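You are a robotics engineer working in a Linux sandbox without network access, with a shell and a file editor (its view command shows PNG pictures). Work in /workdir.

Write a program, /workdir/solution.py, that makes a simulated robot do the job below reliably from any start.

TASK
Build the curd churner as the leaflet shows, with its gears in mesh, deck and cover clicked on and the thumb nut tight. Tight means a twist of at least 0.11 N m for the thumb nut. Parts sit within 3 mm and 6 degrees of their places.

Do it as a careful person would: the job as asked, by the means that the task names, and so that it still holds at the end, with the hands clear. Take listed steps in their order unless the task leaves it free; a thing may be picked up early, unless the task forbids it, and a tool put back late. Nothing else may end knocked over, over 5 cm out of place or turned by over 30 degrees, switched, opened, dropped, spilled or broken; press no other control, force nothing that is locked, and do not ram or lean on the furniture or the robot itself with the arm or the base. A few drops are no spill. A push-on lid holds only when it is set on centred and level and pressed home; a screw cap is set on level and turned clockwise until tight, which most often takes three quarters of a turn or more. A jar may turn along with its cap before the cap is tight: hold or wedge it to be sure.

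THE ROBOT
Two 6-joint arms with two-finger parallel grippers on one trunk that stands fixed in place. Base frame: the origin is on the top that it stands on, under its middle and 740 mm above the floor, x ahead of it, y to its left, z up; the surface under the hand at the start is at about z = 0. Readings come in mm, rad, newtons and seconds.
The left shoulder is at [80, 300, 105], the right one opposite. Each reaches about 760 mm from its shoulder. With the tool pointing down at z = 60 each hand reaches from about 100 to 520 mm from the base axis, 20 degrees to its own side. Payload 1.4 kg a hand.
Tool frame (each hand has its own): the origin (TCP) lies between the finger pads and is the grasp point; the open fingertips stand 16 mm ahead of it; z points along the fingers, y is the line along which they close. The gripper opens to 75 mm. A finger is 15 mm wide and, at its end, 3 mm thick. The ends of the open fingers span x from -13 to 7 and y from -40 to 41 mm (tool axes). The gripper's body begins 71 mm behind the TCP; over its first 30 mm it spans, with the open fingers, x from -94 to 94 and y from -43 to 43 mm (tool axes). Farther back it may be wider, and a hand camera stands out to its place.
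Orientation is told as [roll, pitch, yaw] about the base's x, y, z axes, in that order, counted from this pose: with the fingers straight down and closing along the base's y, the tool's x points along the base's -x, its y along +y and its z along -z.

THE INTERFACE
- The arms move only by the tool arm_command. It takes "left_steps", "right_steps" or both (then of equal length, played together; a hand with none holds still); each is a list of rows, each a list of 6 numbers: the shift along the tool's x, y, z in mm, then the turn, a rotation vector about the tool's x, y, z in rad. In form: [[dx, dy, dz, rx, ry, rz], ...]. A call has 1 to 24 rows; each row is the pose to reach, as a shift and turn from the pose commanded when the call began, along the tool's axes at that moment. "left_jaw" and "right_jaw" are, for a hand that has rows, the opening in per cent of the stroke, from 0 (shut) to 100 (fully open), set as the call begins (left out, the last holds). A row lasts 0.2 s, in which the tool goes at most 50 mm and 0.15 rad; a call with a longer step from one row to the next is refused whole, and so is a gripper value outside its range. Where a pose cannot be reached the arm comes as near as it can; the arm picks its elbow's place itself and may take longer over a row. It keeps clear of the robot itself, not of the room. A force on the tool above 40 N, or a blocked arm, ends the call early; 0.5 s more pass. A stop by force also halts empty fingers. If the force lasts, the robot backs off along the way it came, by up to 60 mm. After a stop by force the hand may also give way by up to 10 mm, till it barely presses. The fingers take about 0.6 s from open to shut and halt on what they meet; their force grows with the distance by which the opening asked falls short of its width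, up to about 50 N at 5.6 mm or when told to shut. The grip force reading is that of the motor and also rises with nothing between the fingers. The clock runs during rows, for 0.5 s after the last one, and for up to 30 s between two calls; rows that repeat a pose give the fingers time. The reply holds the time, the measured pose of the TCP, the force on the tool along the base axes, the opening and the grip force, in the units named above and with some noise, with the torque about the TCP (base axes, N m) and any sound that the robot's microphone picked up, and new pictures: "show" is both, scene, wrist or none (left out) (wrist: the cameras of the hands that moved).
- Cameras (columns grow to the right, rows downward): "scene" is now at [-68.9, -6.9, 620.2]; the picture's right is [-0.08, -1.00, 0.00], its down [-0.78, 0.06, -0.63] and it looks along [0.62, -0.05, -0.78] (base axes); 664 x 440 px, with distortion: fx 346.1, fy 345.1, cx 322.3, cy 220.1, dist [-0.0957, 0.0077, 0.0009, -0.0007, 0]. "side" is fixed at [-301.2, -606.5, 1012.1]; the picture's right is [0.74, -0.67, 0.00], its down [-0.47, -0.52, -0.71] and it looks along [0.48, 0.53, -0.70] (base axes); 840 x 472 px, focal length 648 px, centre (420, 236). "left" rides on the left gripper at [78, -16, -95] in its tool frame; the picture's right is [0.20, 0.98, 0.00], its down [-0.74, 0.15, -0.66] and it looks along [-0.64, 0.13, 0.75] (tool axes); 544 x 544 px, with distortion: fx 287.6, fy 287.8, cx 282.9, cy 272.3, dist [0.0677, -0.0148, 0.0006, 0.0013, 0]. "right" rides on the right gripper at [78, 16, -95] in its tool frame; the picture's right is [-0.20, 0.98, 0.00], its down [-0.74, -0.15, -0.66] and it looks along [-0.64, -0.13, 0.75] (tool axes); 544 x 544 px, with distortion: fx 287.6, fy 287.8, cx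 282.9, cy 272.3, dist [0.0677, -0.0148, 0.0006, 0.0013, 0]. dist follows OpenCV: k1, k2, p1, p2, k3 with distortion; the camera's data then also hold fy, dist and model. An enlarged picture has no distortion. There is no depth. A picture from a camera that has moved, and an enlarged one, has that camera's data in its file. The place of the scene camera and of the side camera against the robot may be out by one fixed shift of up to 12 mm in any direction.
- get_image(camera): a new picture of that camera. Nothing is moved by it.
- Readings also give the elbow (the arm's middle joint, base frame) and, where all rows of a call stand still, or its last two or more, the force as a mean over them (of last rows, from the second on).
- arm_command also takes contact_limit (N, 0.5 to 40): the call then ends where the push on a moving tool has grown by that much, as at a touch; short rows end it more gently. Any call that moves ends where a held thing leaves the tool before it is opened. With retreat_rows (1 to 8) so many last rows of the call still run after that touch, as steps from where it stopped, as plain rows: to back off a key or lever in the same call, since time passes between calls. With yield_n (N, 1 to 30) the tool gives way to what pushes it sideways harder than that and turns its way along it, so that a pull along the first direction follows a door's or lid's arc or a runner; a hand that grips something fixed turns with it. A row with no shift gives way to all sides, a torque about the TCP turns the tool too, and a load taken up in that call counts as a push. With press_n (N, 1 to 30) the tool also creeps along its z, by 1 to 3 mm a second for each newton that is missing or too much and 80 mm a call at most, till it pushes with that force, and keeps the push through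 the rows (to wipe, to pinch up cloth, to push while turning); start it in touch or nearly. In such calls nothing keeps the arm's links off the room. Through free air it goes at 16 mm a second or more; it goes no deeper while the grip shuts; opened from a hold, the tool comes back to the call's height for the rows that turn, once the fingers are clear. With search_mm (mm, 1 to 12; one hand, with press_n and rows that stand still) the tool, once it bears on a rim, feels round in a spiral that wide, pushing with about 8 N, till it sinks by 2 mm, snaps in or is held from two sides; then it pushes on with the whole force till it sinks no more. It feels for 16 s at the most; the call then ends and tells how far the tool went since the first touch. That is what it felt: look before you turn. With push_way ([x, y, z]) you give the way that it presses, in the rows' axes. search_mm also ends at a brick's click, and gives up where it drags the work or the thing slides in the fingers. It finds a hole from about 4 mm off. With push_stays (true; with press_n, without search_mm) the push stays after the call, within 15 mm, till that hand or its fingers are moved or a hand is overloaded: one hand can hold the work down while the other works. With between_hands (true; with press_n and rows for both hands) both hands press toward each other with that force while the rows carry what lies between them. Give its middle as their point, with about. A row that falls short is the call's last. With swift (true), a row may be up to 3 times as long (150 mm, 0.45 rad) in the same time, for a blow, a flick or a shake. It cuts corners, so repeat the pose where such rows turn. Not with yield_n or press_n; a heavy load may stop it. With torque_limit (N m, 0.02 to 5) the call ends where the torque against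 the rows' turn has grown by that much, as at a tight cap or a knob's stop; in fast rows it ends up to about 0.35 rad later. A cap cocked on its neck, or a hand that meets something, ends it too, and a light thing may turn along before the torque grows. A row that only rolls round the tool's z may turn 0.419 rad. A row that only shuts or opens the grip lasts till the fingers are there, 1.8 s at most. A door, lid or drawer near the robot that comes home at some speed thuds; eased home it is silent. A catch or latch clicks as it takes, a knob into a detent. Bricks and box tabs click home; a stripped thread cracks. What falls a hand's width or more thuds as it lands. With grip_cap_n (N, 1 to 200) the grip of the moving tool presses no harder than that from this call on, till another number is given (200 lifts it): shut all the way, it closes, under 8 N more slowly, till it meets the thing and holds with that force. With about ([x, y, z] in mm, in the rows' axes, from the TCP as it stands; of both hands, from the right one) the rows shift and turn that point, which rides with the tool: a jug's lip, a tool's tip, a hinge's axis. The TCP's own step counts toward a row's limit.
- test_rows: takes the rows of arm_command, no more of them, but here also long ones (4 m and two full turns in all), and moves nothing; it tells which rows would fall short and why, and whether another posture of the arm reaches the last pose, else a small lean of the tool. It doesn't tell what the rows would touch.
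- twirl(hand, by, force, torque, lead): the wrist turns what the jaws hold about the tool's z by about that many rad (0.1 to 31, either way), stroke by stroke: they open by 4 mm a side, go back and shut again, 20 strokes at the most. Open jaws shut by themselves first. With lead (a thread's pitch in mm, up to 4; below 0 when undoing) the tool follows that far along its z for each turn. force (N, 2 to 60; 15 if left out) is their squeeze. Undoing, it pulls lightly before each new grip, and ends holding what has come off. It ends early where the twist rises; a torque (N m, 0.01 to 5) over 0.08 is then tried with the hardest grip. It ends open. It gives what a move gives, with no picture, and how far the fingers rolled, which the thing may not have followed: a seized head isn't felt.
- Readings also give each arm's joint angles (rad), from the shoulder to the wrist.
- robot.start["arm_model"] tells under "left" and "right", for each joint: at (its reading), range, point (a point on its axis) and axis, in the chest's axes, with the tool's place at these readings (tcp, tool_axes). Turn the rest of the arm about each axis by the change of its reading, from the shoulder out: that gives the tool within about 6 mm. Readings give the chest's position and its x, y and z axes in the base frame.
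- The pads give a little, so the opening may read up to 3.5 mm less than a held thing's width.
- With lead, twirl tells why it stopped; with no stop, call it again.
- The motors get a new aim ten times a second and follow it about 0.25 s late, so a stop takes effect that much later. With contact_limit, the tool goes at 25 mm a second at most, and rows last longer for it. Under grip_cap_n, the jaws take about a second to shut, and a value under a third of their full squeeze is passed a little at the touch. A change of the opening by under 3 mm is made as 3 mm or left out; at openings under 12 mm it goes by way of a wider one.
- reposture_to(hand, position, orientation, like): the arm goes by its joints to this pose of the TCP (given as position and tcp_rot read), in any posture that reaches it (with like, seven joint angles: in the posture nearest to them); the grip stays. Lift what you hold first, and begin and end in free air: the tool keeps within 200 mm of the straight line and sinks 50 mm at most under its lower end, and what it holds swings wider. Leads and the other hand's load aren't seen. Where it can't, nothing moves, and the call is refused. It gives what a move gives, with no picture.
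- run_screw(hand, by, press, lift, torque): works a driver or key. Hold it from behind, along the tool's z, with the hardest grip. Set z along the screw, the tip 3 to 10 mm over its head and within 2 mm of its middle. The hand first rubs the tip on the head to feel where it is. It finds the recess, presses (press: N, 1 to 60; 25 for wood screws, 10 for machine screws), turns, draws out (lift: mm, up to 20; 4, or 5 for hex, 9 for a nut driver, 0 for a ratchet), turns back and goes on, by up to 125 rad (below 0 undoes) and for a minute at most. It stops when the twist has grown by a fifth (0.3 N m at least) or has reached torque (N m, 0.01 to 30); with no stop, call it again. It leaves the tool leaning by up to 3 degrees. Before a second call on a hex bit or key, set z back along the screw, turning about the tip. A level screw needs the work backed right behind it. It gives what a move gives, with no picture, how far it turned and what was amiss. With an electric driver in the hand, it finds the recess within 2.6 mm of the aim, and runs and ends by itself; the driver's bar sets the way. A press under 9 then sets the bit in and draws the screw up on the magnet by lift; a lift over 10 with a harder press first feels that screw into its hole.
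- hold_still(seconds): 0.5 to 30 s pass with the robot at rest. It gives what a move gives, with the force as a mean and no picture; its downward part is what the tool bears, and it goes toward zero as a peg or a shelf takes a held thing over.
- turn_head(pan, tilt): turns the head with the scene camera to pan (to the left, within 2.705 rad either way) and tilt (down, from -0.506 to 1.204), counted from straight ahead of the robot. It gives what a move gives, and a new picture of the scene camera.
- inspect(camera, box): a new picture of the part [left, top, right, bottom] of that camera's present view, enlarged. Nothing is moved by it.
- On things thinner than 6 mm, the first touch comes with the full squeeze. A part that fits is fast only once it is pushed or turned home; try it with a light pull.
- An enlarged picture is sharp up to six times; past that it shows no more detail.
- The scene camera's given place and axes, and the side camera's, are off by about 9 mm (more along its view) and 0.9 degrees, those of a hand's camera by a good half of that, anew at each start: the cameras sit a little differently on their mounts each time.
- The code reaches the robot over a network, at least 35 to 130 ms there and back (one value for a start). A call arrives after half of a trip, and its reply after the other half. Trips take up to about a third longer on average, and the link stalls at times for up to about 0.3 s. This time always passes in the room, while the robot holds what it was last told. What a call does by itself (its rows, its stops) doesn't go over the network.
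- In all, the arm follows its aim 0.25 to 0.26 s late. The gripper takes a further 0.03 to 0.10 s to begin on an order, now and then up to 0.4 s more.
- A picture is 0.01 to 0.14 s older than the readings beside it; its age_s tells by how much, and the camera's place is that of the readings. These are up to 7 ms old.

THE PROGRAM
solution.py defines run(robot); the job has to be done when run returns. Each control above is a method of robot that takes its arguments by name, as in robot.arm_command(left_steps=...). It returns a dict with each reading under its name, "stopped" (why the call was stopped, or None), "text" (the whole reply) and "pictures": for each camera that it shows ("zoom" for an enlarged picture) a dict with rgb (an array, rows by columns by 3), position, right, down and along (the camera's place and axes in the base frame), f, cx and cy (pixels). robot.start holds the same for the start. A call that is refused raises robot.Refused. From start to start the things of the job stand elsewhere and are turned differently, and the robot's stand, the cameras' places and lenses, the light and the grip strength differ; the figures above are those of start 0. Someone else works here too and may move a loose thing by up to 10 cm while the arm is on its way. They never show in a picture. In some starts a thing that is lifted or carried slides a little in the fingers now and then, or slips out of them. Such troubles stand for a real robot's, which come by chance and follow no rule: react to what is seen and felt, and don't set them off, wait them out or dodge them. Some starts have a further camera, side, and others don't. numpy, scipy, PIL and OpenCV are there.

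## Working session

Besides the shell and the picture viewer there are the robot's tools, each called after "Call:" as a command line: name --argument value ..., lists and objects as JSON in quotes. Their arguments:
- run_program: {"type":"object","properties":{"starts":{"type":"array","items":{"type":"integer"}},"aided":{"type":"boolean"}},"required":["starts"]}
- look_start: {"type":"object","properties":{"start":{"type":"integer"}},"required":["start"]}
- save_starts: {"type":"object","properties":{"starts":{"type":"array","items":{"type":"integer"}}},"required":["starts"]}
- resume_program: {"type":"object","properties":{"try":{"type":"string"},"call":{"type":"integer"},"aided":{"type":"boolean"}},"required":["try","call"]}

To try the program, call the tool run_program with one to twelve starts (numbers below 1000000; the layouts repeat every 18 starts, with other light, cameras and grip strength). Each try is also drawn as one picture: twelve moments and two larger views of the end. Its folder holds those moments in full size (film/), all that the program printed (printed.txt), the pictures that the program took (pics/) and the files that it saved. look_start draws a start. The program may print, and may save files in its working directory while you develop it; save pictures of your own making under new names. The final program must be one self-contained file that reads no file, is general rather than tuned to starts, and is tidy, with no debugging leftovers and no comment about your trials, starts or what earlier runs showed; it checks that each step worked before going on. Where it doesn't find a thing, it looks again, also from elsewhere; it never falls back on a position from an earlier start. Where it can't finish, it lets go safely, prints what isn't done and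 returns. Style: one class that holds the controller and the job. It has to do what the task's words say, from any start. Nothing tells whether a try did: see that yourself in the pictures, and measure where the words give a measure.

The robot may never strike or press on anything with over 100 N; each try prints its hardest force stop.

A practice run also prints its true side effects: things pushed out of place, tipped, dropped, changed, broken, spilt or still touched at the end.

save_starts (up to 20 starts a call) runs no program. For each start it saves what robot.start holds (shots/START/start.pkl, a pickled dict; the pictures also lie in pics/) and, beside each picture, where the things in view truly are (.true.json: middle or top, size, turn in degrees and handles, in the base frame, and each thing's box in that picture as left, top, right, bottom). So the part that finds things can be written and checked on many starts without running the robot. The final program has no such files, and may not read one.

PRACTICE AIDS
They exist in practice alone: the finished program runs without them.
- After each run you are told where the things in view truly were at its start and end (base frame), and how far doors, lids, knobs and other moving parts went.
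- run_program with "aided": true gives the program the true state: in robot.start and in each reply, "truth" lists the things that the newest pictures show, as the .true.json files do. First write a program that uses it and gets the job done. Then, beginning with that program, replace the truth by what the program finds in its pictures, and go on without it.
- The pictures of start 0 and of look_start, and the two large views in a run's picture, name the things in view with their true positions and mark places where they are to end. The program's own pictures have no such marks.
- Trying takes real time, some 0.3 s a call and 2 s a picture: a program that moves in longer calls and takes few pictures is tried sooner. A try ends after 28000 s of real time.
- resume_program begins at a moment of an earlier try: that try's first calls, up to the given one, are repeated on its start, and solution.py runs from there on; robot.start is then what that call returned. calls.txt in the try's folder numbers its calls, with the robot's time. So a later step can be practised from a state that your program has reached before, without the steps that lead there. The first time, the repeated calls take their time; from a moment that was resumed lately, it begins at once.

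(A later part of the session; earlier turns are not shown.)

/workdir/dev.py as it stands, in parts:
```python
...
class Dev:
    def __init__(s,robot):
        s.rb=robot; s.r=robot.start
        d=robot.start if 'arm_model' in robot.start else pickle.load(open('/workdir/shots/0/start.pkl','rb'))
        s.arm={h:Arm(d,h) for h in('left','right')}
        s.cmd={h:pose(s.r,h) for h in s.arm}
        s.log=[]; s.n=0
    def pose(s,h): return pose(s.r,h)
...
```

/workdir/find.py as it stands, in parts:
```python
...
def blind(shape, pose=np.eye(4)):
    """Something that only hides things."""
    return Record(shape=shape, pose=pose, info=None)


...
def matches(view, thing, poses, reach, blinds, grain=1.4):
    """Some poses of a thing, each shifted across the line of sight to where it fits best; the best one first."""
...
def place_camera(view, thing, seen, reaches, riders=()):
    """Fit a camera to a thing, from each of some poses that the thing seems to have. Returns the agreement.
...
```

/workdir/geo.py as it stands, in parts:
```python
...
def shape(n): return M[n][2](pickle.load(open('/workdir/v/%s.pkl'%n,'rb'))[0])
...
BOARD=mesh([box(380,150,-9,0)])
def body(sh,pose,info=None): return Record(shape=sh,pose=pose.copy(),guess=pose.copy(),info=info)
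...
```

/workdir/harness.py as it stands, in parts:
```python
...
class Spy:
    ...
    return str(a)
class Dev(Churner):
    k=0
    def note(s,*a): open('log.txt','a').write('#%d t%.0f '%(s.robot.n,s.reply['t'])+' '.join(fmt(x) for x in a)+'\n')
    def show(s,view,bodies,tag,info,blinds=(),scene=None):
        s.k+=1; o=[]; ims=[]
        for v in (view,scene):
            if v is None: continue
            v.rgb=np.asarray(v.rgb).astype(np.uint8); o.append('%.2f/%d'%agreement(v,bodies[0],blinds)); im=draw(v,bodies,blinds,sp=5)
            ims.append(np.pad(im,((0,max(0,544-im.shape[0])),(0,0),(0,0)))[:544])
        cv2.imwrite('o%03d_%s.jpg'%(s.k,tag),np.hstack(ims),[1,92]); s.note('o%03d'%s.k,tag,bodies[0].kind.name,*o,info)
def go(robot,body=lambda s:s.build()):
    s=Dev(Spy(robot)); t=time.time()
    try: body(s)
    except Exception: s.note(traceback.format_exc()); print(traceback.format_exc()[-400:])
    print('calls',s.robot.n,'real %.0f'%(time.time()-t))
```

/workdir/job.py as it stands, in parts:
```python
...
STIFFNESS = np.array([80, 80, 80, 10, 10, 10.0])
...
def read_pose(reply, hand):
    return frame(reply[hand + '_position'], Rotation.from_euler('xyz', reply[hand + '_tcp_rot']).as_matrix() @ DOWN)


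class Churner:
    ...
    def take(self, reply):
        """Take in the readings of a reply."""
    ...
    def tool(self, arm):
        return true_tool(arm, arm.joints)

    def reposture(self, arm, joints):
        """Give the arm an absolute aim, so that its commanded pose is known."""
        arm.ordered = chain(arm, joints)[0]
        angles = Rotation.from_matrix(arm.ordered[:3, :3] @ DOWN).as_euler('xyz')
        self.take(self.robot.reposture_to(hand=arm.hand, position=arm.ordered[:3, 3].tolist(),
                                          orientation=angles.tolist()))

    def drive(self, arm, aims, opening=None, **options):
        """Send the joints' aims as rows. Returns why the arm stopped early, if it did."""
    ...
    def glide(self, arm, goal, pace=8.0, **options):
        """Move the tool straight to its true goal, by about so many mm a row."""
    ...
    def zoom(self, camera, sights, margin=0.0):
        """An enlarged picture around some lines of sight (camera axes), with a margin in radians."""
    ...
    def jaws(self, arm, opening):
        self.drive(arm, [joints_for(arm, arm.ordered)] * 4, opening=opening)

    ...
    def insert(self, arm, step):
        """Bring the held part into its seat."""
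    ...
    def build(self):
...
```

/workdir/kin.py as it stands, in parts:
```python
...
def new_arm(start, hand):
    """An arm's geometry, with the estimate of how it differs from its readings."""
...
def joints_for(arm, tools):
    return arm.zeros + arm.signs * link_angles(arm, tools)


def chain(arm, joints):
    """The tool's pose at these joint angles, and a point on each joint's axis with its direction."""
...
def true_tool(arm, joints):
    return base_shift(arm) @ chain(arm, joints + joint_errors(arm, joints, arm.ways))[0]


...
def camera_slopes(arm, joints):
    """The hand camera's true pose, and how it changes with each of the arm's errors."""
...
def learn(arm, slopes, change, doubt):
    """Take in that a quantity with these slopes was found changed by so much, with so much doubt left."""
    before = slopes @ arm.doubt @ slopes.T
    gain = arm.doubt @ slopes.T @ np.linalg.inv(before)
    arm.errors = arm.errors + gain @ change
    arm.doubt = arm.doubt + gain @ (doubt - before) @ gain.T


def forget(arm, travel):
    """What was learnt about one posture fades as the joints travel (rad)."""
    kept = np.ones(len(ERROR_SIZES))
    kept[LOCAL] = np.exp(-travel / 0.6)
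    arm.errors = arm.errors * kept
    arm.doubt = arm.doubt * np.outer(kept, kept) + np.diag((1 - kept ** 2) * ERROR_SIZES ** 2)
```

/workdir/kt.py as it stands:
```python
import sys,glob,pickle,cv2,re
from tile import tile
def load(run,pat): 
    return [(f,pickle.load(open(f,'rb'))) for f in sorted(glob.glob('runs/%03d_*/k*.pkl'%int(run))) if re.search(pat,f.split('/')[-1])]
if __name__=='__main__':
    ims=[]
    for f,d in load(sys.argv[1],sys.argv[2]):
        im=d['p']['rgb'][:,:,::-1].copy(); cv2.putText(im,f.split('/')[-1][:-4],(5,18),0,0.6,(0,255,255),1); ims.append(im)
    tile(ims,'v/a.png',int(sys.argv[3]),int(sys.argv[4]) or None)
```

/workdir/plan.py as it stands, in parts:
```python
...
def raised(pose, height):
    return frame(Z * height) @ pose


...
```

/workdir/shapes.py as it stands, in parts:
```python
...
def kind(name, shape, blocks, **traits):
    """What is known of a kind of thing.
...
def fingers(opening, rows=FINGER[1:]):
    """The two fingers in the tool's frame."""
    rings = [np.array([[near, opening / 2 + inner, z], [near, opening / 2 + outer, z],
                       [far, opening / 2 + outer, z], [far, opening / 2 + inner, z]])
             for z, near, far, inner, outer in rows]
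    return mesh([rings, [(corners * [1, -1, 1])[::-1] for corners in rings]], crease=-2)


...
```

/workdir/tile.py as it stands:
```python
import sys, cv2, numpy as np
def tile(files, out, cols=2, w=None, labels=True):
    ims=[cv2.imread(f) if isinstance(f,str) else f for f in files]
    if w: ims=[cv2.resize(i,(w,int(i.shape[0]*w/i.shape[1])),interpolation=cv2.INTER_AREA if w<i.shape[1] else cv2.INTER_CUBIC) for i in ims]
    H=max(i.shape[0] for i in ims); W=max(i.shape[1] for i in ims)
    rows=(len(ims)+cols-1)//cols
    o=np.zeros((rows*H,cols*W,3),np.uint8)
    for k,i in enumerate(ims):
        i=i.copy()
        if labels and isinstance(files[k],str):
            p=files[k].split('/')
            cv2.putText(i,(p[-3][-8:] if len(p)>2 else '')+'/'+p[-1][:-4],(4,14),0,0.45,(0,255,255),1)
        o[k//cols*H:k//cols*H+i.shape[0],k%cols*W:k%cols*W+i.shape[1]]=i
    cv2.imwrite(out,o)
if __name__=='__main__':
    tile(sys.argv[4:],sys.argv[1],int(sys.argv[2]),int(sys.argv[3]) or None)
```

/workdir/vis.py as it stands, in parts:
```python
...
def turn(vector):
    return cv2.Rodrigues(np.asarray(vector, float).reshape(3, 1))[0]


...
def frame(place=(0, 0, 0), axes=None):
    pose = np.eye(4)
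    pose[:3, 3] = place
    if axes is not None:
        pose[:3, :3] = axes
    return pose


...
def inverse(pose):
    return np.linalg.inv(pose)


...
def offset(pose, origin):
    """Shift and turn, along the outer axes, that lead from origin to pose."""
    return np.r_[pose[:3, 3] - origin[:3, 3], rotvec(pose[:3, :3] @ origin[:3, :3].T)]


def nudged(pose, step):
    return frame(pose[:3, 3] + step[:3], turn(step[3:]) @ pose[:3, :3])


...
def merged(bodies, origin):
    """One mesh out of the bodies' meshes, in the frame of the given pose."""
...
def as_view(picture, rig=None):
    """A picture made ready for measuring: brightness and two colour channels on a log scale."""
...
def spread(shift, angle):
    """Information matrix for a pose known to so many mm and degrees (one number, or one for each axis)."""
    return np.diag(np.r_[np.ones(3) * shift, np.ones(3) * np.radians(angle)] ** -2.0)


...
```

```bash
cd /workdir && cat runs/013_start0/log.txt | cut -c1-170 | sed 's/-0\.0/0/g; s/ 0\.0/ 0/g'
```

```text
#3 t2 o001 fingers fingers 0.86/298 [4.3 -1.5 -2.4 -0.1 0.1 -0.1]
#8 t13 o002 fingers fingers 0.85/300 [-4.8 0.7 -0.9 0.2 -0.3 -0.2]
#23 t40 o003 world world 0.79/1900 [5.3 -1.5 -2.4 -0.2 -1.5 -5.9]
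#25 t44 o004 world world 0.67/1104 [-1.1 -0.2 0.2 -0.1 0.1 -0.2]
#27 t50 o005 world world 0.72/1391 [-0.2 0.6 0.4 0.2 -0.3 0.2]
#34 t75 o006 world world 0.73/1492 [-2.9 -4.2 0.3 1.7 0.9 -1.5]
#36 t80 o007 world world 0.78/1681 [0.2 0.1 -0.5 0.2 -0.2 -0.2]
#38 t86 o008 world world 0.64/865 [-1.6 0.5 -0.1 0 0.3 0.2]
#41 t99 STEP beater left 2.82 15.00
#45 t109 o009 look beater 0.74/521 0.79/228 [0.7 1.0 0.2 -0.3 0 0 0.2 0.1 0 0 0 0]
#49 t113 o010 look beater 0.74/525 0.80/151 [0.1 0.6 0 0 -0.1 0 -0.1 -0.2 0 0 0 -0.1]
#53 t118 gripped 6.60 8.20
#55 t119 o011 grip beater 0.71/442 [-0.4 -0.1 -0.6 0.5 -0.3 -0.1]
#60 t127 o012 look churner 0.70/912 0.56/724 [0 -1.7 -1.2 -0.1 0.1 -0.3 -0.1 0.1 0.2 0 0 0]
#62 t127 o013 grip beater 0.60/456 0.55/166 [0.5 0.1 -1.4 -0.3 -0.6 0]
#66 t130 o014 look churner 0.65/888 0.59/620 [0 -1.1 0.7 -0.1 -0.1 -0.1 -0.1 -0.5 0.1 0 0 0.1]
#68 t130 o015 grip beater 0.49/463 0.67/150 [0.2 0.1 -0.5 -0.2 -0.1 0]
#69 t132 off [-0.3 0.5 15.9 0.2 0.1 -0.1]
#70 t134 off [-0.9 -0.3 6.7 -0.1 0.1 -0.1]
#71 t135 off [-0.6 0.6 0 0 0 0]
#72 t137 press 3 [-1.4 1.3 3.3] {'stopped': None, 't': 137.2}
#73 t138 off [-0.2 0.7 -0.2 0.1 0 0]
#77 t142 o016 look churner 0.68/908 0.55/711 [0.2 0.4 0.3 -0.1 0 0 0 0.6 0.1 0.1 0 -0.1]
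#77 t142 STEP beater left 2.40 15.00
#80 t147 o017 look beater 0.77/540 0.78/229 [0.3 -0.3 -0.4 -0.1 0.1 -0.1 0.2 0.1 0 0 0 0.1]
#84 t150 o018 look beater 0.71/548 0.81/153 [0.1 0.5 0.4 0 -0.1 0.1 0 0 0 0 -0.1 0]
#86 t153 gripped 6.60 8.20
#88 t155 o019 grip beater 0.73/480 [0.0 0.1 -0.2 0.5 -0.2 0.2]
#93 t161 o020 look churner 0.65/873 0.58/654 [0.6 -0.4 -0.3 0 -0.1 0 -0.2 -0.5 0.2 0 0 0.1]
#95 t161 o021 grip beater 0.66/500 0.51/158 [0.3 0 -1.2 -0.4 -0.6 -0.5]
#99 t165 o022 look churner 0.59/840 0.70/476 [-0.1 -0.6 0.4 0 -0.2 0 -0.1 -0.2 0 -0.1 0.1 -0.1]
#101 t165 o023 grip beater 0.58/496 0.66/161 [0.3 0 -0.4 0 0.2 0]
#106 t171 off [0.3 0.2 15.3 0.3 -0.1 0.3]
#108 t171 o024 look churner 0.59/825 0.71/473 [0 -0.1 -0.2 0 0 0 -0.1 -0.1 0.1 0 0 0]
#110 t171 o025 grip beater 0.59/493 0.58/159 [-0.2 0 0.1 -0.1 -0.4 0]
#110 t171 off [0.5 0.1 14.9 0 -0.3 0.3]
#111 t173 off [-0.1 0 7.3 -0.2 -0.2 -0.1]
#112 t175 off [0.1 0.1 0.9 0.1 0 0]
#113 t177 press 3 [-0.8 1.2 3.8] {'stopped': None, 't': 176.9}
#114 t178 off [0.2 0.5 0 0.1 0 0]
#118 t182 o026 look churner 0.63/883 0.61/582 [-0.1 -0.1 -0.1 -0.1 -0.1 0 -0.1 0.2 0.1 0.1 0 0]
#118 t182 STEP deck left 3.54 20.00
#122 t191 o027 look deck 0.76/897 0.79/643 [-0.9 0 4.0 -0.3 0 0 0.2 0.1 -0.4 0 0.1 0.2]
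#126 t194 o028 look deck 0.67/1030 0.78/547 [0.6 0.2 0.1 0 0 0 0.1 0.1 -0.1 0 0 0]
#132 t202 gripped 6.80 7.90
#134 t203 o029 grip deck 0.68/1028 [0.2 0.1 -0.6 -0.1 0.2 0.1]
#141 t217 o030 look churner 0.64/117 0.77/360 [0.2 0.6 -0.5 0.2 0.1 0.1 -0.1 0 0.1 0 0 0.1]
#143 t217 o031 grip deck 0.44/1033 0.50/654 [0.4 0.2 -0.9 0.4 0.4 -0.1]
#148 t223 off [-0.6 -0.5 24.2 -0.7 0.5 -0.1]
#150 t223 o032 look churner 0.59/98 0.76/357 [-0.1 0.4 0 0.1 0.1 0 0 -0.2 0 0 0 0]
#152 t223 o033 grip deck 0.63/1019 0.47/641 [-0.7 0.1 1.2 -0.6 -0.7 0.2]
#153 t224 off [0.1 0.1 25.6 -0.4 0 -0.1]
#155 t224 o034 look churner 0.58/119 0.75/362 [0.1 0.7 -0.5 0.2 0.1 0.1 -0.1 -0.2 0.1 0 0 0]
#157 t224 o035 grip deck 0.53/1030 0.45/656 [-0.5 0 0.7 -0.2 -0.5 0.1]
#162 t230 off [-0.7 -0.4 24.6 -0.8 -0.1 -0.2]
#163 t232 off [1.2 0.1 15.4 -0.2 0 0.2]
#164 t234 off [0.3 0 0.7 -0.1 0 0.1]
#165 t235 off [0.7 -0.1 -0.6 -0.1 -0.1 0.1]
#166 t237 press 20 [-1.9 1.4 19.0] {'stopped': None, 't': 236.7}
#167 t238 off [0.9 0.3 -1.1 0.1 -0.2 0.1]
#171 t242 o036 look churner 0.72/793 0.73/824 [1.4 0.9 0.4 -0.1 -0.3 0.2 2.8 0.5 0.1 0.1 0 0]
#173 t242 o037 look deck 0.72/900 0.85/807 [0.1 0.2 -0.1 0 0 0 -0.1 0.1 0 0 0.1 0]
#173 t242 STEP small gear left 3.55 15.00
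#177 t250 o038 look small gear 0.90/941 0.75/177 [-0.3 0.3 1.1 -0.1 0 0 0.1 -0.1 -0.1 0 0 0.1]
#181 t252 o039 look small gear 0.86/1005 0.76/93 [0.4 0.3 0 0.1 -0.1 0.1 0 0 0 0 0 0]
#183 t255 gripped 13.20 15
#185 t257 o040 grip small gear 0.85/888 [-0.6 0.2 -0.7 1.7 -0.3 5.0]
#191 t266 o041 look churner 0.65/1094 0.68/646 [1.1 0.7 -0.9 0.1 -0.1 0.2 -0.1 0.3 0.1 0.1 0 0.1]
#193 t266 o042 grip small gear 0.85/852 0.72/64 [0.4 0 -0.5 -0.3 0 -0.4]
#193 t266 off [0.2 0.4 19.3 0.3 0 0.7]
#194 t269 off [-0.6 -0.6 10.8 0 0 0]
#195 t270 off [0.2 0.2 0.2 0 -0.1 0.2]
#196 t272 press 3 [0.3 -1.6 3.4] {'stopped': None, 't': 272.2}
#197 t273 off [-1.1 1.4 -2.5 0.2 0.3 0.1]
#201 t276 o043 look churner 0.66/1132 0.66/647 [0.3 -0.1 -0.3 -0.1 -0.1 0.1 -0.4 0 0.1 0 0.1 0.2]
#201 t276 STEP small gear left 4.30 15.00
#207 t289 o044 look small gear 0.84/921 00/0 [0.0 0 0.4 -0.1 0 0 -0.9 -1.2 -1.0 0.4 -0.5 0.4]
#211 t292 o045 look small gear 0.83/1021 00/0 [0.1 0 -0.1 0 0 0 -1.0 0.8 0.4 0.3 0 -0.1]
#216 t298 gripped 13.60 15
#218 t299 o046 grip small gear 0.85/919 [1.7 1.1 0.7 -1.9 -0.3 -10.0]
#224 t310 o047 look churner 0.58/976 0.66/630 [0.4 0.3 -0.6 0.2 0 0.1 0.1 -0.2 0.1 -0.1 -0.1 0]
#226 t310 o048 grip small gear 0.84/931 0.64/175 [0.5 -0.1 -0.8 -0.1 -0.4 -0.1]
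#228 t313 off [0.2 -0.3 19.6 -0.1 0 0]
#229 t314 off [0 0.3 10.6 -0.2 -0.1 0]
#230 t316 off [0.1 0 -0.1 -0.1 -0.1 0]
#231 t318 press 3 [0.6 -0.6 3.4] {'stopped': None, 't': 317.8}
#232 t319 off [-1.4 0.8 -2.8 0.3 0.4 0]
#236 t322 o049 look churner 0.52/1007 0.67/601 [0.6 0.3 0.3 0 -0.2 0.1 0 0.4 0 -0.1 -0.1 -0.4]
#236 t322 STEP big gear right 3.89 20.00
#244 t345 o050 look big gear 0.83/1106 0.77/445 [-5.4 -1.9 2.5 0.6 -0.7 0.1 0.1 -0.1 -0.1 0 0 0.1]
#248 t348 o051 look big gear 0.87/1280 0.81/293 [0.6 -0.3 -0.2 0 0 0 0 0 0.1 0 0 0]
#250 t351 gripped 16.80 18
#252 t353 o052 grip big gear 0.87/1236 [-0.1 -0.2 -0.3 -0.1 0 0.1]
#258 t363 o053 look churner 0.69/759 0.69/729 [0.5 -0.4 -1.1 0 -0.2 0 0 -0.1 0 -0.1 0.1 -0.1]
#260 t363 o054 grip big gear 0.80/1238 0.67/456 [0 0.1 0 -0.1 -0.1 0.1]
#261 t365 off [0.0 -0.3 58.0 0.2 0.2 0.1]
#262 t366 off [-0.6 0.4 48.0 -0.1 0.1 0.2]
#263 t371 off [-0.1 0.4 3.9 -0.1 0 0.1]
#264 t372 off [-0.2 0.5 0.4 0 -0.1 0.1]
#265 t374 press 3 [-0.5 -1.4 3.4] {'stopped': None, 't': 374.1}
#266 t375 off [-0.4 0.1 0.2 0.1 0 0.1]
#270 t379 o055 look churner 0.64/914 0.70/778 [0.1 0.5 -0.4 0.1 -0.1 0.1 -0.2 0 -0.1 0 0.1 -0.2]
#270 t379 STEP cover right 5.09 20.00
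#275 t387 o056 look cover 0.57/672 0.62/103 [-1.0 1.1 1.0 0.2 0 0.2 0.2 0 -0.2 0 0 -0.2]
#279 t390 o057 look cover 0.60/648 0.63/110 [0.0 0.1 0.2 0 0 0 -0.1 0 0 0 0 0.1]
#281 t393 gripped 28.80 30
#283 t394 o058 grip cover 0.57/620 [0.1 0.1 -0.3 0.3 0.1 0.1]
#288 t403 o059 look churner 0.56/859 0.60/775 [0.4 -0.1 -0.4 -0.1 -0.1 -0.1 -0.1 0 0.1 0 0 0.1]
#290 t403 o060 grip cover 0.53/618 0.41/358 [-0.3 0.1 0.6 0 -0.3 0.1]
#294 t406 o061 look churner 0.53/859 0.57/725 [0.2 -0.4 -0.3 -0.1 0 -0.1 -0.1 -0.1 0.1 0 0 -0.1]
#296 t406 o062 grip cover 0.50/622 0.49/344 [0.0 0 -0.1 0.2 0 -0.1]
#301 t412 off [-0.7 -1.2 27.8 -0.2 0.4 0.2]
#303 t412 o063 look churner 0.51/884 0.57/719 [-0.5 0.8 0 0.2 0 0.1 0 -0.1 0 0 0 -0.1]
#305 t412 o064 grip cover 0.38/614 0.62/344 [-0.3 0 0.5 0 -0.2 -0.4]
#306 t414 off [0.3 0 27.8 0 0 0]
#308 t414 o065 look churner 0.50/881 0.57/721 [-0.2 0.2 -0.1 0.1 0.1 0.1 0.1 -0.1 0 -0.1 0 -0.1]
#310 t414 o066 grip cover 0.43/622 0.62/344 [0.1 0.1 -0.1 0 0.1 0.1]
#310 t414 off [-0.3 0.3 27.8 0.1 0.2 0.1]
#311 t416 off [0 1.4 18.4 -0.1 0.1 0.1]
#312 t419 off [0.5 2.8 14.7 1.5 -1.2 0.1]
#315 t420 o067 look churner 0.52/862 0.58/725 [0.5 -0.4 0 0 -0.1 -0.1 0.1 0.1 0.1 0 0 0.2]
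#317 t420 o068 grip cover 0.50/630 0.55/344 [0.2 -0.1 -0.4 0.1 0.2 0.2]
#318 t422 off [0.1 0.3 28.2 -0.4 0.4 -0.2]
#319 t424 off [1.3 2.3 25.7 0.7 -0.7 0.1]
#322 t424 o069 look churner 0.50/854 0.58/723 [0.4 -0.3 0 0 -0.1 -0.1 0 0 0.1 0 0 0]
#324 t424 o070 grip cover 0.49/625 0.52/345 [-0.1 0 0.2 -0.1 0 0.1]
#329 t430 off [-0.8 0 28.5 0 0.2 0.4]
#330 t432 off [1.0 0.4 21.3 0.2 0.1 -0.1]
#331 t435 off [1.2 1.8 15.1 1.5 -1.2 0]
#331 t435 Traceback (most recent call last):
  File "/workdir/harness.py", line 29, in go
    try: body(s)
         ~~~~^^^
  File "/workdir/harness.py", line 27, in <lambda>
    def go(robot,body=lambda s:s.build()):
                               ~~~~~~~^^
  File "/workdir/job.py", line 513, in build
    self.insert(plan.arm, step)
    ~~~~~~~~~~~^^^^^^^^^^^^^^^^
  File "/workdir/job.py", line 502, in insert
    raise Trouble('the %s does not go in' % step.kind.name)
job.Trouble: the cover does not go in
```

```bash
cd /workdir && python tile.py v/a.png 1 0 runs/013_start0/o03[37]_* runs/013_start0/o055_* && grep -n -i -E "click|sound|hear" runs/013_start0/calls.txt | head; sed -n 164,168p runs/013_start0/calls.txt | cut -c1-300
```

```text
164 233.9 s arm_command
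165 234.9 s arm_command
166 236.7 s arm_command
167 237.9 s arm_command
168 239.5 s arm_command
```

View /workdir/v/a.png

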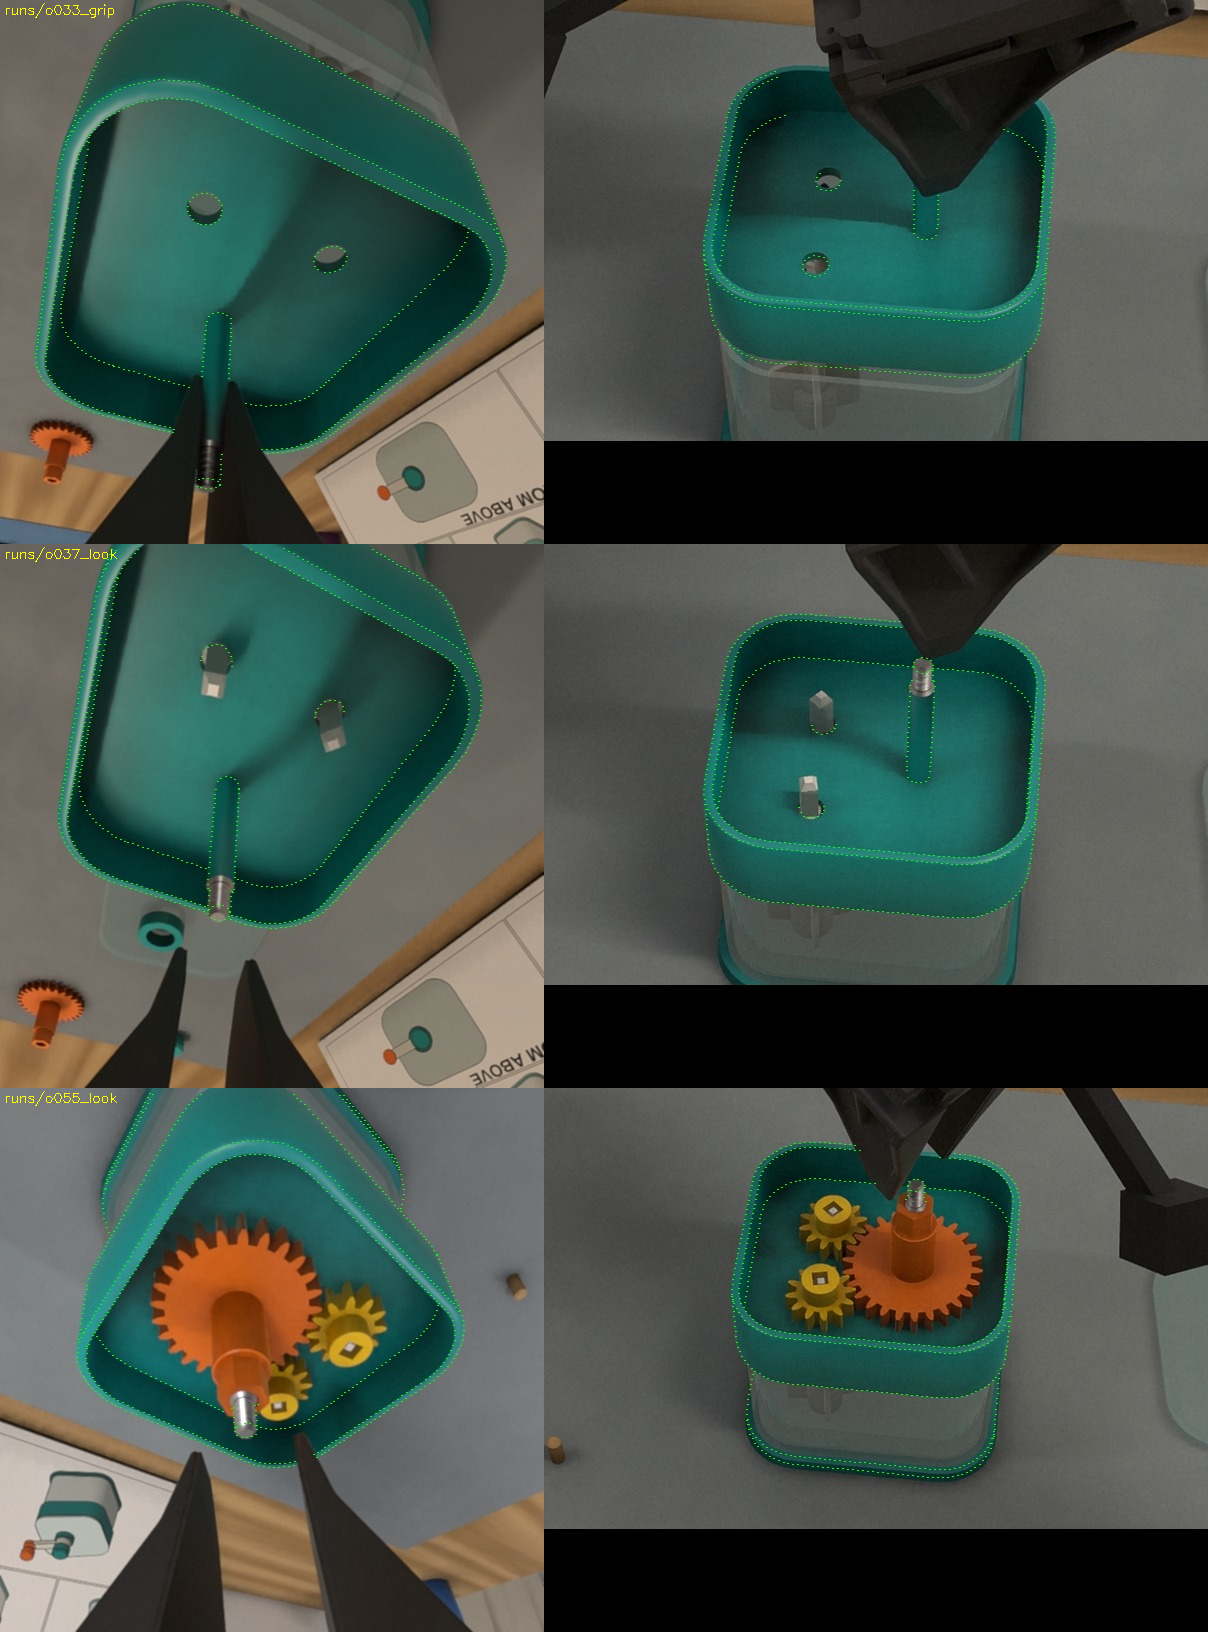

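```bash
cd /workdir && python - <<'E'
s=open('harness.py').read()
s=s.replace("class Dev(Churner):","""import shapes,glob,os
KINDS={k:v for k,v in vars(shapes).items() if isinstance(v,Record)}
class P(pickle.Pickler):
    def persistent_id(s,o):
        if isinstance(o,Spy): return 'robot'
        if isinstance(o,Record):
            for k,v in KINDS.items():
                if v is o: return k
class Dev(Churner):
    def snap(s):
        d=dict(vars(s)); d['lenses']={k:dict(v,rgb=np.zeros((*v['rgb'].shape[:2],0),np.uint8)) for k,v in s.lenses.items()}; d['reply']={k:v for k,v in s.reply.items() if k!='pictures'}
        P(open('state%04d.pkl'%s.robot.n,'wb')).dump(d); s.note('SNAP')
    def truth(s,name):
        r=s.robot.get_image(camera='scene'); return [(t['centre'],t['yaw'],t['tilt']) for t in r.get('truth',[]) if name in t['name']]""")
s=s.replace("""def go(robot,body=lambda s:s.build()):
    s=Dev(Spy(robot)); t=time.time()
""","""def go(robot,body=lambda s:s.build(),run=None,call=None):
    spy=Spy(robot); t=time.time()
    if run is None: s=Dev(spy)
    else:
        u=pickle.Unpickler(open(glob.glob('/workdir/runs/%s*/state%04d.pkl'%(run,call))[0],'rb')); u.persistent_load=lambda k:spy if k=='robot' else KINDS[k]
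        s=Dev.__new__(Dev); vars(s).update(u.load()); spy.n=call
""")
s=s.replace("s.note(traceback.format_exc()); print(traceback.format_exc()[-400:])","s.note(traceback.format_exc()[-700:]); print(traceback.format_exc()[-150:])")
open('harness.py','w').write(s)
E
cat > solution.py <<'E'
import sys; sys.path.insert(0,'/workdir')
from harness import *
def run(robot):
    st=dict(pickle.load(open('/workdir/shots/0/start.pkl','rb')))
    r=robot.start
    class R(Spy): pass
    sp=Spy(robot); sp.start=st; s=Dev(sp); s.take(r); a=s.arms[0]
    s.reposture(a,a.joints); q0=a.joints; T=s.tool(a)
    def rep(tag):
        tx=s.reply['text'].split('\n'); ex=[l for l in tx if not l.startswith(('left','right','chest','head','t:'))]
        print(tag,'z%.1f'%(s.tool(a)[2,3]-T[2,3]),s.reply['left_contact_force'],s.truth('deck'),ex)
    rep('start')
    for d in (12,18,20,22,24,26,28):
        s.glide(a,raised(T,-d),2.5,free=False); rep(d)
    _,points,axes=chain(a,a.joints); rest=a.joints+a.sag
    for f in (5,10,15,20,25,30,10,0):
        give=-f*1e-3*np.cross(axes,s.tool(a)[:3,3]-points)[:,2]/STIFFNESS; give+=a.stick*np.clip(give/a.stick,-1,1)
        s.drive(a,[rest+give]*3); rep('F%d'%f)
    s.jaws(a,20); rep('open')
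E
```

```text
(no output)
```

Call:
resume_program --try "013_start0" --call 162 --aided true

```text
start 0: the program ran to its end; ended at 254 s after 34 calls; force stops 0; side effects: none; picture: runs/014_start0/film.png
truly, at the start (base frame, mm): churner beater middle [257.0, 190.0, 51.0], turned 103.0 degrees; small gear middle [216.0, -131.0, 14.0], turned -146.0 degrees; churner beater middle [276.0, 260.0, 51.0], turned 71.0 degrees; small gear middle [210.0, -4.0, 9.0], turned -151.0 degrees; big gear middle [308.0, -275.0, 32.0], turned -134.0 degrees; churner crank middle [295.0, 344.0, 24.0], turned 93.0 degrees; gear deck middle [464.0, 263.0, 43.0], turned 75.0 degrees; gear cover middle [378.0, -132.0, 18.0], turned -174.0 degrees; thumb nut middle [423.0, -295.0, 17.0], turned -177.0 degrees; churner jar middle [345.0, 40.0, 44.0], turned -90.0 degrees; churner work board middle [375.0, 40.0, 12.0], turned -90.0 degrees; purple stock tumbler middle [680.0, -425.0, 45.0], turned 90.0 degrees; blue stock tumbler middle [585.0, 575.0, 45.0], turned 90.0 degrees; churner leaflet middle [652.0, -38.0, 133.0], turned -90.0 degrees; red stock tumbler middle [675.0, -510.0, 45.0], turned 90.0 degrees; yellow stock tumbler middle [685.0, 505.0, 45.0], turned 90.0 degrees
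truly, at the end (base frame, mm): churner beater middle [363.0, 60.0, 58.0], turned 47.0 degrees; small gear middle [215.0, -131.0, 14.0], turned -146.0 degrees; churner beater middle [327.0, 61.0, 58.0], turned 13.0 degrees; small gear middle [210.0, -4.0, 9.0], turned -151.0 degrees; big gear middle [308.0, -275.0, 32.0], turned -134.0 degrees; churner crank middle [295.0, 344.0, 24.0], turned 93.0 degrees; gear deck middle [345.0, 40.0, 107.0], turned -90.0 degrees; gear cover middle [378.0, -132.0, 18.0], turned -174.0 degrees; thumb nut middle [423.0, -295.0, 17.0], turned -177.0 degrees; churner jar middle [345.0, 40.0, 44.0], turned -90.0 degrees; churner work board middle [375.0, 40.0, 12.0], turned -90.0 degrees; churner leaflet middle [652.0, -38.0, 133.0], turned -90.0 degrees
start z0.0 [-0.6, -0.1, 0.2] [([344.0, 40.0, 134.0], -90.0, 1)] []
12 z-14.4 [3.5, -3.1, 2.0] [([343.0, 41.0, 119.0], -90.0, 0)] []
18 z-17.6 [2.2, -2.0, 1.2] [([344.0, 40.0, 116.0], -90.0, 0)] []
20 z-18.9 [2.4, -1.2, 1.6] [([343.0, 39.0, 114.0], -90.0, 1)] []
22 z-20.0 [4.2, -3.9, 3.9] [([344.0, 40.0, 113.0], -90.0, 1)] []
24 z-21.0 [-0.3, 0.0, 2.8] [([344.0, 40.0, 113.0], -90.0, 1)] []
26 z-21.1 [-0.4, -0.7, 4.3] [([344.0, 40.0, 113.0], -90.0, 1)] []
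28 z-22.0 [3.0, -4.0, 7.8] [([344.0, 39.0, 112.0], -90.0, 0)] []
F5 z-22.7 [2.8, -2.8, 7.6] [([344.0, 39.0, 112.0], -90.0, 1)] []
F10 z-28.0 [-1.1, 2.4, 7.6] [([345.0, 40.0, 107.0], -90.0, 1)] ['heard: snap']
F15 z-28.6 [-1.2, 0.8, 12.8] [([345.0, 40.0, 107.0], -90.0, 0)] []
F20 z-29.4 [-3.3, 2.2, 16.1] [([345.0, 40.0, 107.0], -90.0, 0)] []
F25 z-30.3 [-3.1, 2.5, 21.2] [([345.0, 40.0, 107.0], -90.0, 0)] []
F30 z-35.6 [-0.1, -1.1, 25.5] [([345.0, 40.0, 107.0], -90.0, 0)] []
F10 z-28.0 [0.7, -1.8, 9.3] [([345.0, 40.0, 107.0], -90.0, 0)] []
F0 z-26.6 [-0.3, 0.4, -2.8] [([345.0, 40.0, 107.0], -90.0, 0)] []
open z-26.4 [0.7, -0.2, -1.3] [([345.0, 40.0, 107.0], -90.0, 0)] []
```

```bash
cd /workdir && ls runs/013_start0/pics | wc -l; cat runs/013_start0/pics/030_zoom.json | head -c 600; echo; grep -c inspect runs/013_start0/calls.txt; cat > t7.py <<'E'
from job import *
import json,glob,re,pickle
np.set_printoptions(precision=1,suppress=True,linewidth=200)
d='runs/013_start0/'
calls=[l.split() for l in open(d+'calls.txt')]; pc=[int(c[0]) for c in calls if c[-1] in('inspect','turn_head','get_image')]
fs=sorted(f for f in glob.glob(d+'pics/*.png') if not f.split('/')[-1].startswith('000'))
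print(len(pc),len(fs),fs[:3])
E
python t7.py
```

```text
276

133
134 134 ['runs/013_start0/pics/003_zoom.png', 'runs/013_start0/pics/010_zoom.png', 'runs/013_start0/pics/014_scene.png']cat: runs/013_start0/pics/030_zoom.json: No such file or directory
```

```bash
cd /workdir && ls runs/013_start0/pics | grep png | sed -n '5,60p' | tr '\n' ' '; python -c "
import json,glob
f=sorted(glob.glob('runs/013_start0/pics/*zoom.json'))[30]; print(f,json.load(open(f)))"; sed -n 1,12p runs/013_start0/calls.txt
```

```text
003_zoom.png 010_zoom.png 014_scene.png 015_zoom.png 016_zoom.png 017_zoom.png 018_zoom.png 019_zoom.png 020_zoom.png 021_zoom.png 022_zoom.png 028_zoom.png 031_zoom.png 034_zoom.png 045_zoom.png 048_zoom.png 051_zoom.png 060_zoom.png 061_zoom.png 065_zoom.png 066_zoom.png 073_zoom.png 078_zoom.png 079_zoom.png 080_zoom.png 081_zoom.png 084_zoom.png 085_zoom.png 086_zoom.png 087_zoom.png 097_zoom.png 098_zoom.png 100_zoom.png 101_zoom.png 105_zoom.png 106_zoom.png 110_zoom.png 115_zoom.png 116_zoom.png 117_zoom.png 118_zoom.png 122_zoom.png 123_zoom.png 124_zoom.png 125_zoom.png 131_zoom.png 132_zoom.png 133_zoom.png 134_zoom.png 142_zoom.png 143_zoom.png 147_zoom.png 148_zoom.png 151_zoom.png 152_zoom.png 161_zoom.png runs/013_start0/pics/098_zoom.json {'position': [333.9, 159.8, 209.9], 'right': [0.9318, 0.3528, -0.0853], 'down': [0.2758, -0.5354, 0.7983], 'along': [0.236, -0.7674, -0.5962], 'f': 598.7, 'cx': 325.2, 'cy': 514.3, 'age_s': 0.016}
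1 1.0 s reposture_to
2 2.0 s arm_command
3 2.1 s inspect
4 7.6 s arm_command
5 10.8 s arm_command
6 11.9 s reposture_to
7 12.9 s arm_command
8 13.0 s inspect
9 18.5 s arm_command
10 21.7 s arm_command
11 22.9 s turn_head
12 23.0 s inspect
```

```bash
cd /workdir && cat >> t7.py <<'E'
from geo import draw
st=pickle.load(open('shots/0/start.pkl','rb')); arm=new_arm(st,'left'); arm.mount=inverse(read_pose(st,'left'))@as_view(st['pictures']['left']).read
arm.errors[MOUNT]=np.r_[4.3,-1.5,-2.4,0,0,0]; arm.doubt[MOUNT,MOUNT]=np.diag([.5,.5,.5,.005,.005,.005])**2; arm.errors[ZEROS][5]=0
jar=body(JAR,frame([345,40,9],turn(-Z*np.pi/2))); deck0=body(DECK,frame([464,263,9],turn(Z*np.radians(75)))); deck1=body(DECK,jar.pose@frame(64.7*Z))
board=body(BOARD,frame([375,40,9],turn(-Z*np.pi/2))); cover=body(COVER,frame([378,-132,9],turn(Z*np.radians(-174))))
last=None
for c,f in zip(pc,fs):
    j=json.load(open(f[:-3]+'json')); j['rgb']=cv2.imread(f)[:,:,::-1]
    if j['rgb'].shape[1]!=544 or c not in(23,25,27,60,66,77,93,99,118,122,126,141,150,171,191,201): continue
    rd=as_view(j).read; arm.joints=joints_for(arm,rd@inverse(arm.mount))
    if last is not None: forget(arm,np.linalg.norm(arm.joints-last))
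    last=arm.joints
    cam,sl=camera_slopes(arm,arm.joints); rig=Record(pose=cam,guess=cam,info=spread(30,6)); v=as_view(j,rig)
    th=[jar,board,cover,deck0] if c<30 else [jar,board] if c<120 or 130<c<160 else [deck0] if c<130 else [jar,deck1]
    W=body(kind('w',merged(th,th[0].pose),[]),th[0].pose); W.kind.hull=JAR.hull
    hand=[blind(fingers(20,FINGER),true_tool(arm,arm.joints))]
    if 130<c<160: hand.append(blind(DECK.shape,raised(deck1.pose,26)))
    S=np.linalg.cholesky(sl@arm.doubt@sl.T); ps=[cam@inverse(nudged(cam,x))@W.pose for x in np.random.default_rng(0).normal(size=(20,6))@S.T]
    sh=place_camera(v,W,matches(v,W,ps,30 if c<30 else 8,hand,2)[:4],((8,6,4,3) if c<30 else ())+FINE,hand)
    print(c,arm.joints*57.3,'%.2f'%sh,'innov',offset(rig.pose,cam)*[1,1,1,57,57,57],'sd',np.sqrt(np.diag(rig.doubt))[:3],'pred sd',np.sqrt(np.diag(S@S.T))[:3])
    if c<120 or c>160:
        P=S@S.T; R=rig.doubt+np.diag([.3,.3,.3,.001,.001,.001])**2; K=P@np.linalg.inv(P+R); learn(arm,sl,K@offset(rig.pose,cam),P-K@P)
print(arm.errors[ZEROS]*57.3,arm.errors[BASE]*[1,1,1,57,57,57],arm.errors[FLEX]*1000)
E
python t7.py
```

```text
134 134 ['runs/013_start0/pics/003_zoom.png', 'runs/013_start0/pics/010_zoom.png', 'runs/013_start0/pics/014_scene.png']
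23 [43.05 16.63 72.44 82.71 89.62  0.34] 0.77 innov [ 1.85  0.83 -1.57 -0.06 -1.45 -4.36] sd [0.24 0.23 0.22] pred sd [13.33 13.59  9.53]
25 [39.86 12.02 84.91 76.1  97.85 48.04] 0.60 innov [-1.68  0.54 -0.11 -0.13  0.32 -0.12] sd [0.16 0.24 0.23] pred sd [1.15 0.9  1.  ]
27 [ 42.27  11.65  85.5   76.53  82.11 -39.5 ] 0.57 innov [-0.22  0.95  0.53  0.01 -0.32  0.11] sd [0.24 0.19 0.24] pred sd [0.93 0.94 0.81]
60 [ 37.43  24.92  67.4   79.5   79.31 -42.58] 0.67 innov [ 0.37 -0.46 -2.62 -0.17  0.08 -0.32] sd [0.15 0.11 0.12] pred sd [0.69 1.04 1.31]
66 [ 37.47  24.63  80.27  67.33  79.54 -42.  ] 0.60 innov [ 0.48  0.28  0.87 -0.2  -0.19 -0.12] sd [0.1  0.07 0.11] pred sd [0.82 0.84 0.58]
77 [ 37.51  24.89  71.17  76.03  79.53 -42.13] 0.65 innov [ 0.15 -0.03 -0.6  -0.05  0.02 -0.03] sd [0.14 0.1  0.11] pred sd [0.43 0.48 0.48]
93 [ 40.69  16.65  78.98  73.74  81.28 -30.63] 0.60 innov [-0.64 -0.05 -1.89  0.19 -0.48  0.31] sd [0.15 0.17 0.14] pred sd [0.45 0.46 0.48]
99 [ 40.89  17.02  90.37  62.62  81.25 -30.98] 0.59 innov [-0.46 -1.18 -0.1   0.12 -0.19 -0.11] sd [0.14 0.15 0.11] pred sd [0.56 0.57 0.44]
118 [ 40.47  17.36  81.8   70.98  81.03 -31.19] 0.62 innov [-0.93 -0.34 -0.71 -0.1  -0.17 -0.11] sd [0.13 0.14 0.13] pred sd [0.39 0.4  0.41]
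122 [  5.08  31.53  67.12  81.87 110.14  95.57] 0.77 innov [ 1.04 -0.68  7.31  0.01 -1.19 -0.09] sd [0.31 0.18 0.21] pred sd [2.12 1.53 1.83]
126 [  4.96  33.4   74.87  73.81 110.45  95.95] 0.67 innov [ 3.01  0.39  6.82  0.07 -1.2   0.03] sd [0.21 0.09 0.14] pred sd [2.23 1.57 1.85]
141 [ 41.59  21.63  72.77  71.7   78.23 -31.64] 0.84 innov [ 0.93  2.53  1.01  0.2   0.24 -0.13] sd [0.5  0.12 0.59] pred sd [0.67 0.64 0.65]
150 [ 41.47  20.7   74.46  69.88  77.44 -31.56] 0.87 innov [ 3.64  3.58  0.87  0.1   0.62 -0.4 ] sd [0.73 0.14 1.15] pred sd [0.68 0.65 0.65]
171 [ 41.45  23.81  64.4   77.88  78.36 -31.45] 0.73 innov [-2.25  2.26  1.12 -0.1   0.01 -0.45] sd [0.31 0.21 0.24] pred sd [0.69 0.66 0.68]
191 [37.68 23.32 73.92 71.39 96.42 27.27] 0.64 innov [-0.45  2.32 -0.44 -0.31 -0.28 -0.21] sd [0.1  0.19 0.12] pred sd [0.65 0.69 0.64]
201 [37.66 22.94 74.62 71.04 96.18 26.7 ] 0.67 innov [-0.31  1.36 -0.17 -0.26 -0.18 -0.22] sd [0.09 0.19 0.12] pred sd [0.29 0.32 0.3 ]
[-0.    1.61 -0.47 -1.71  0.27 -4.78] [-10.62  -2.78   1.98  -0.52  -0.56   0.  ] [ 0.   -0.46  0.3  -3.66  6.93 -0.02]
```

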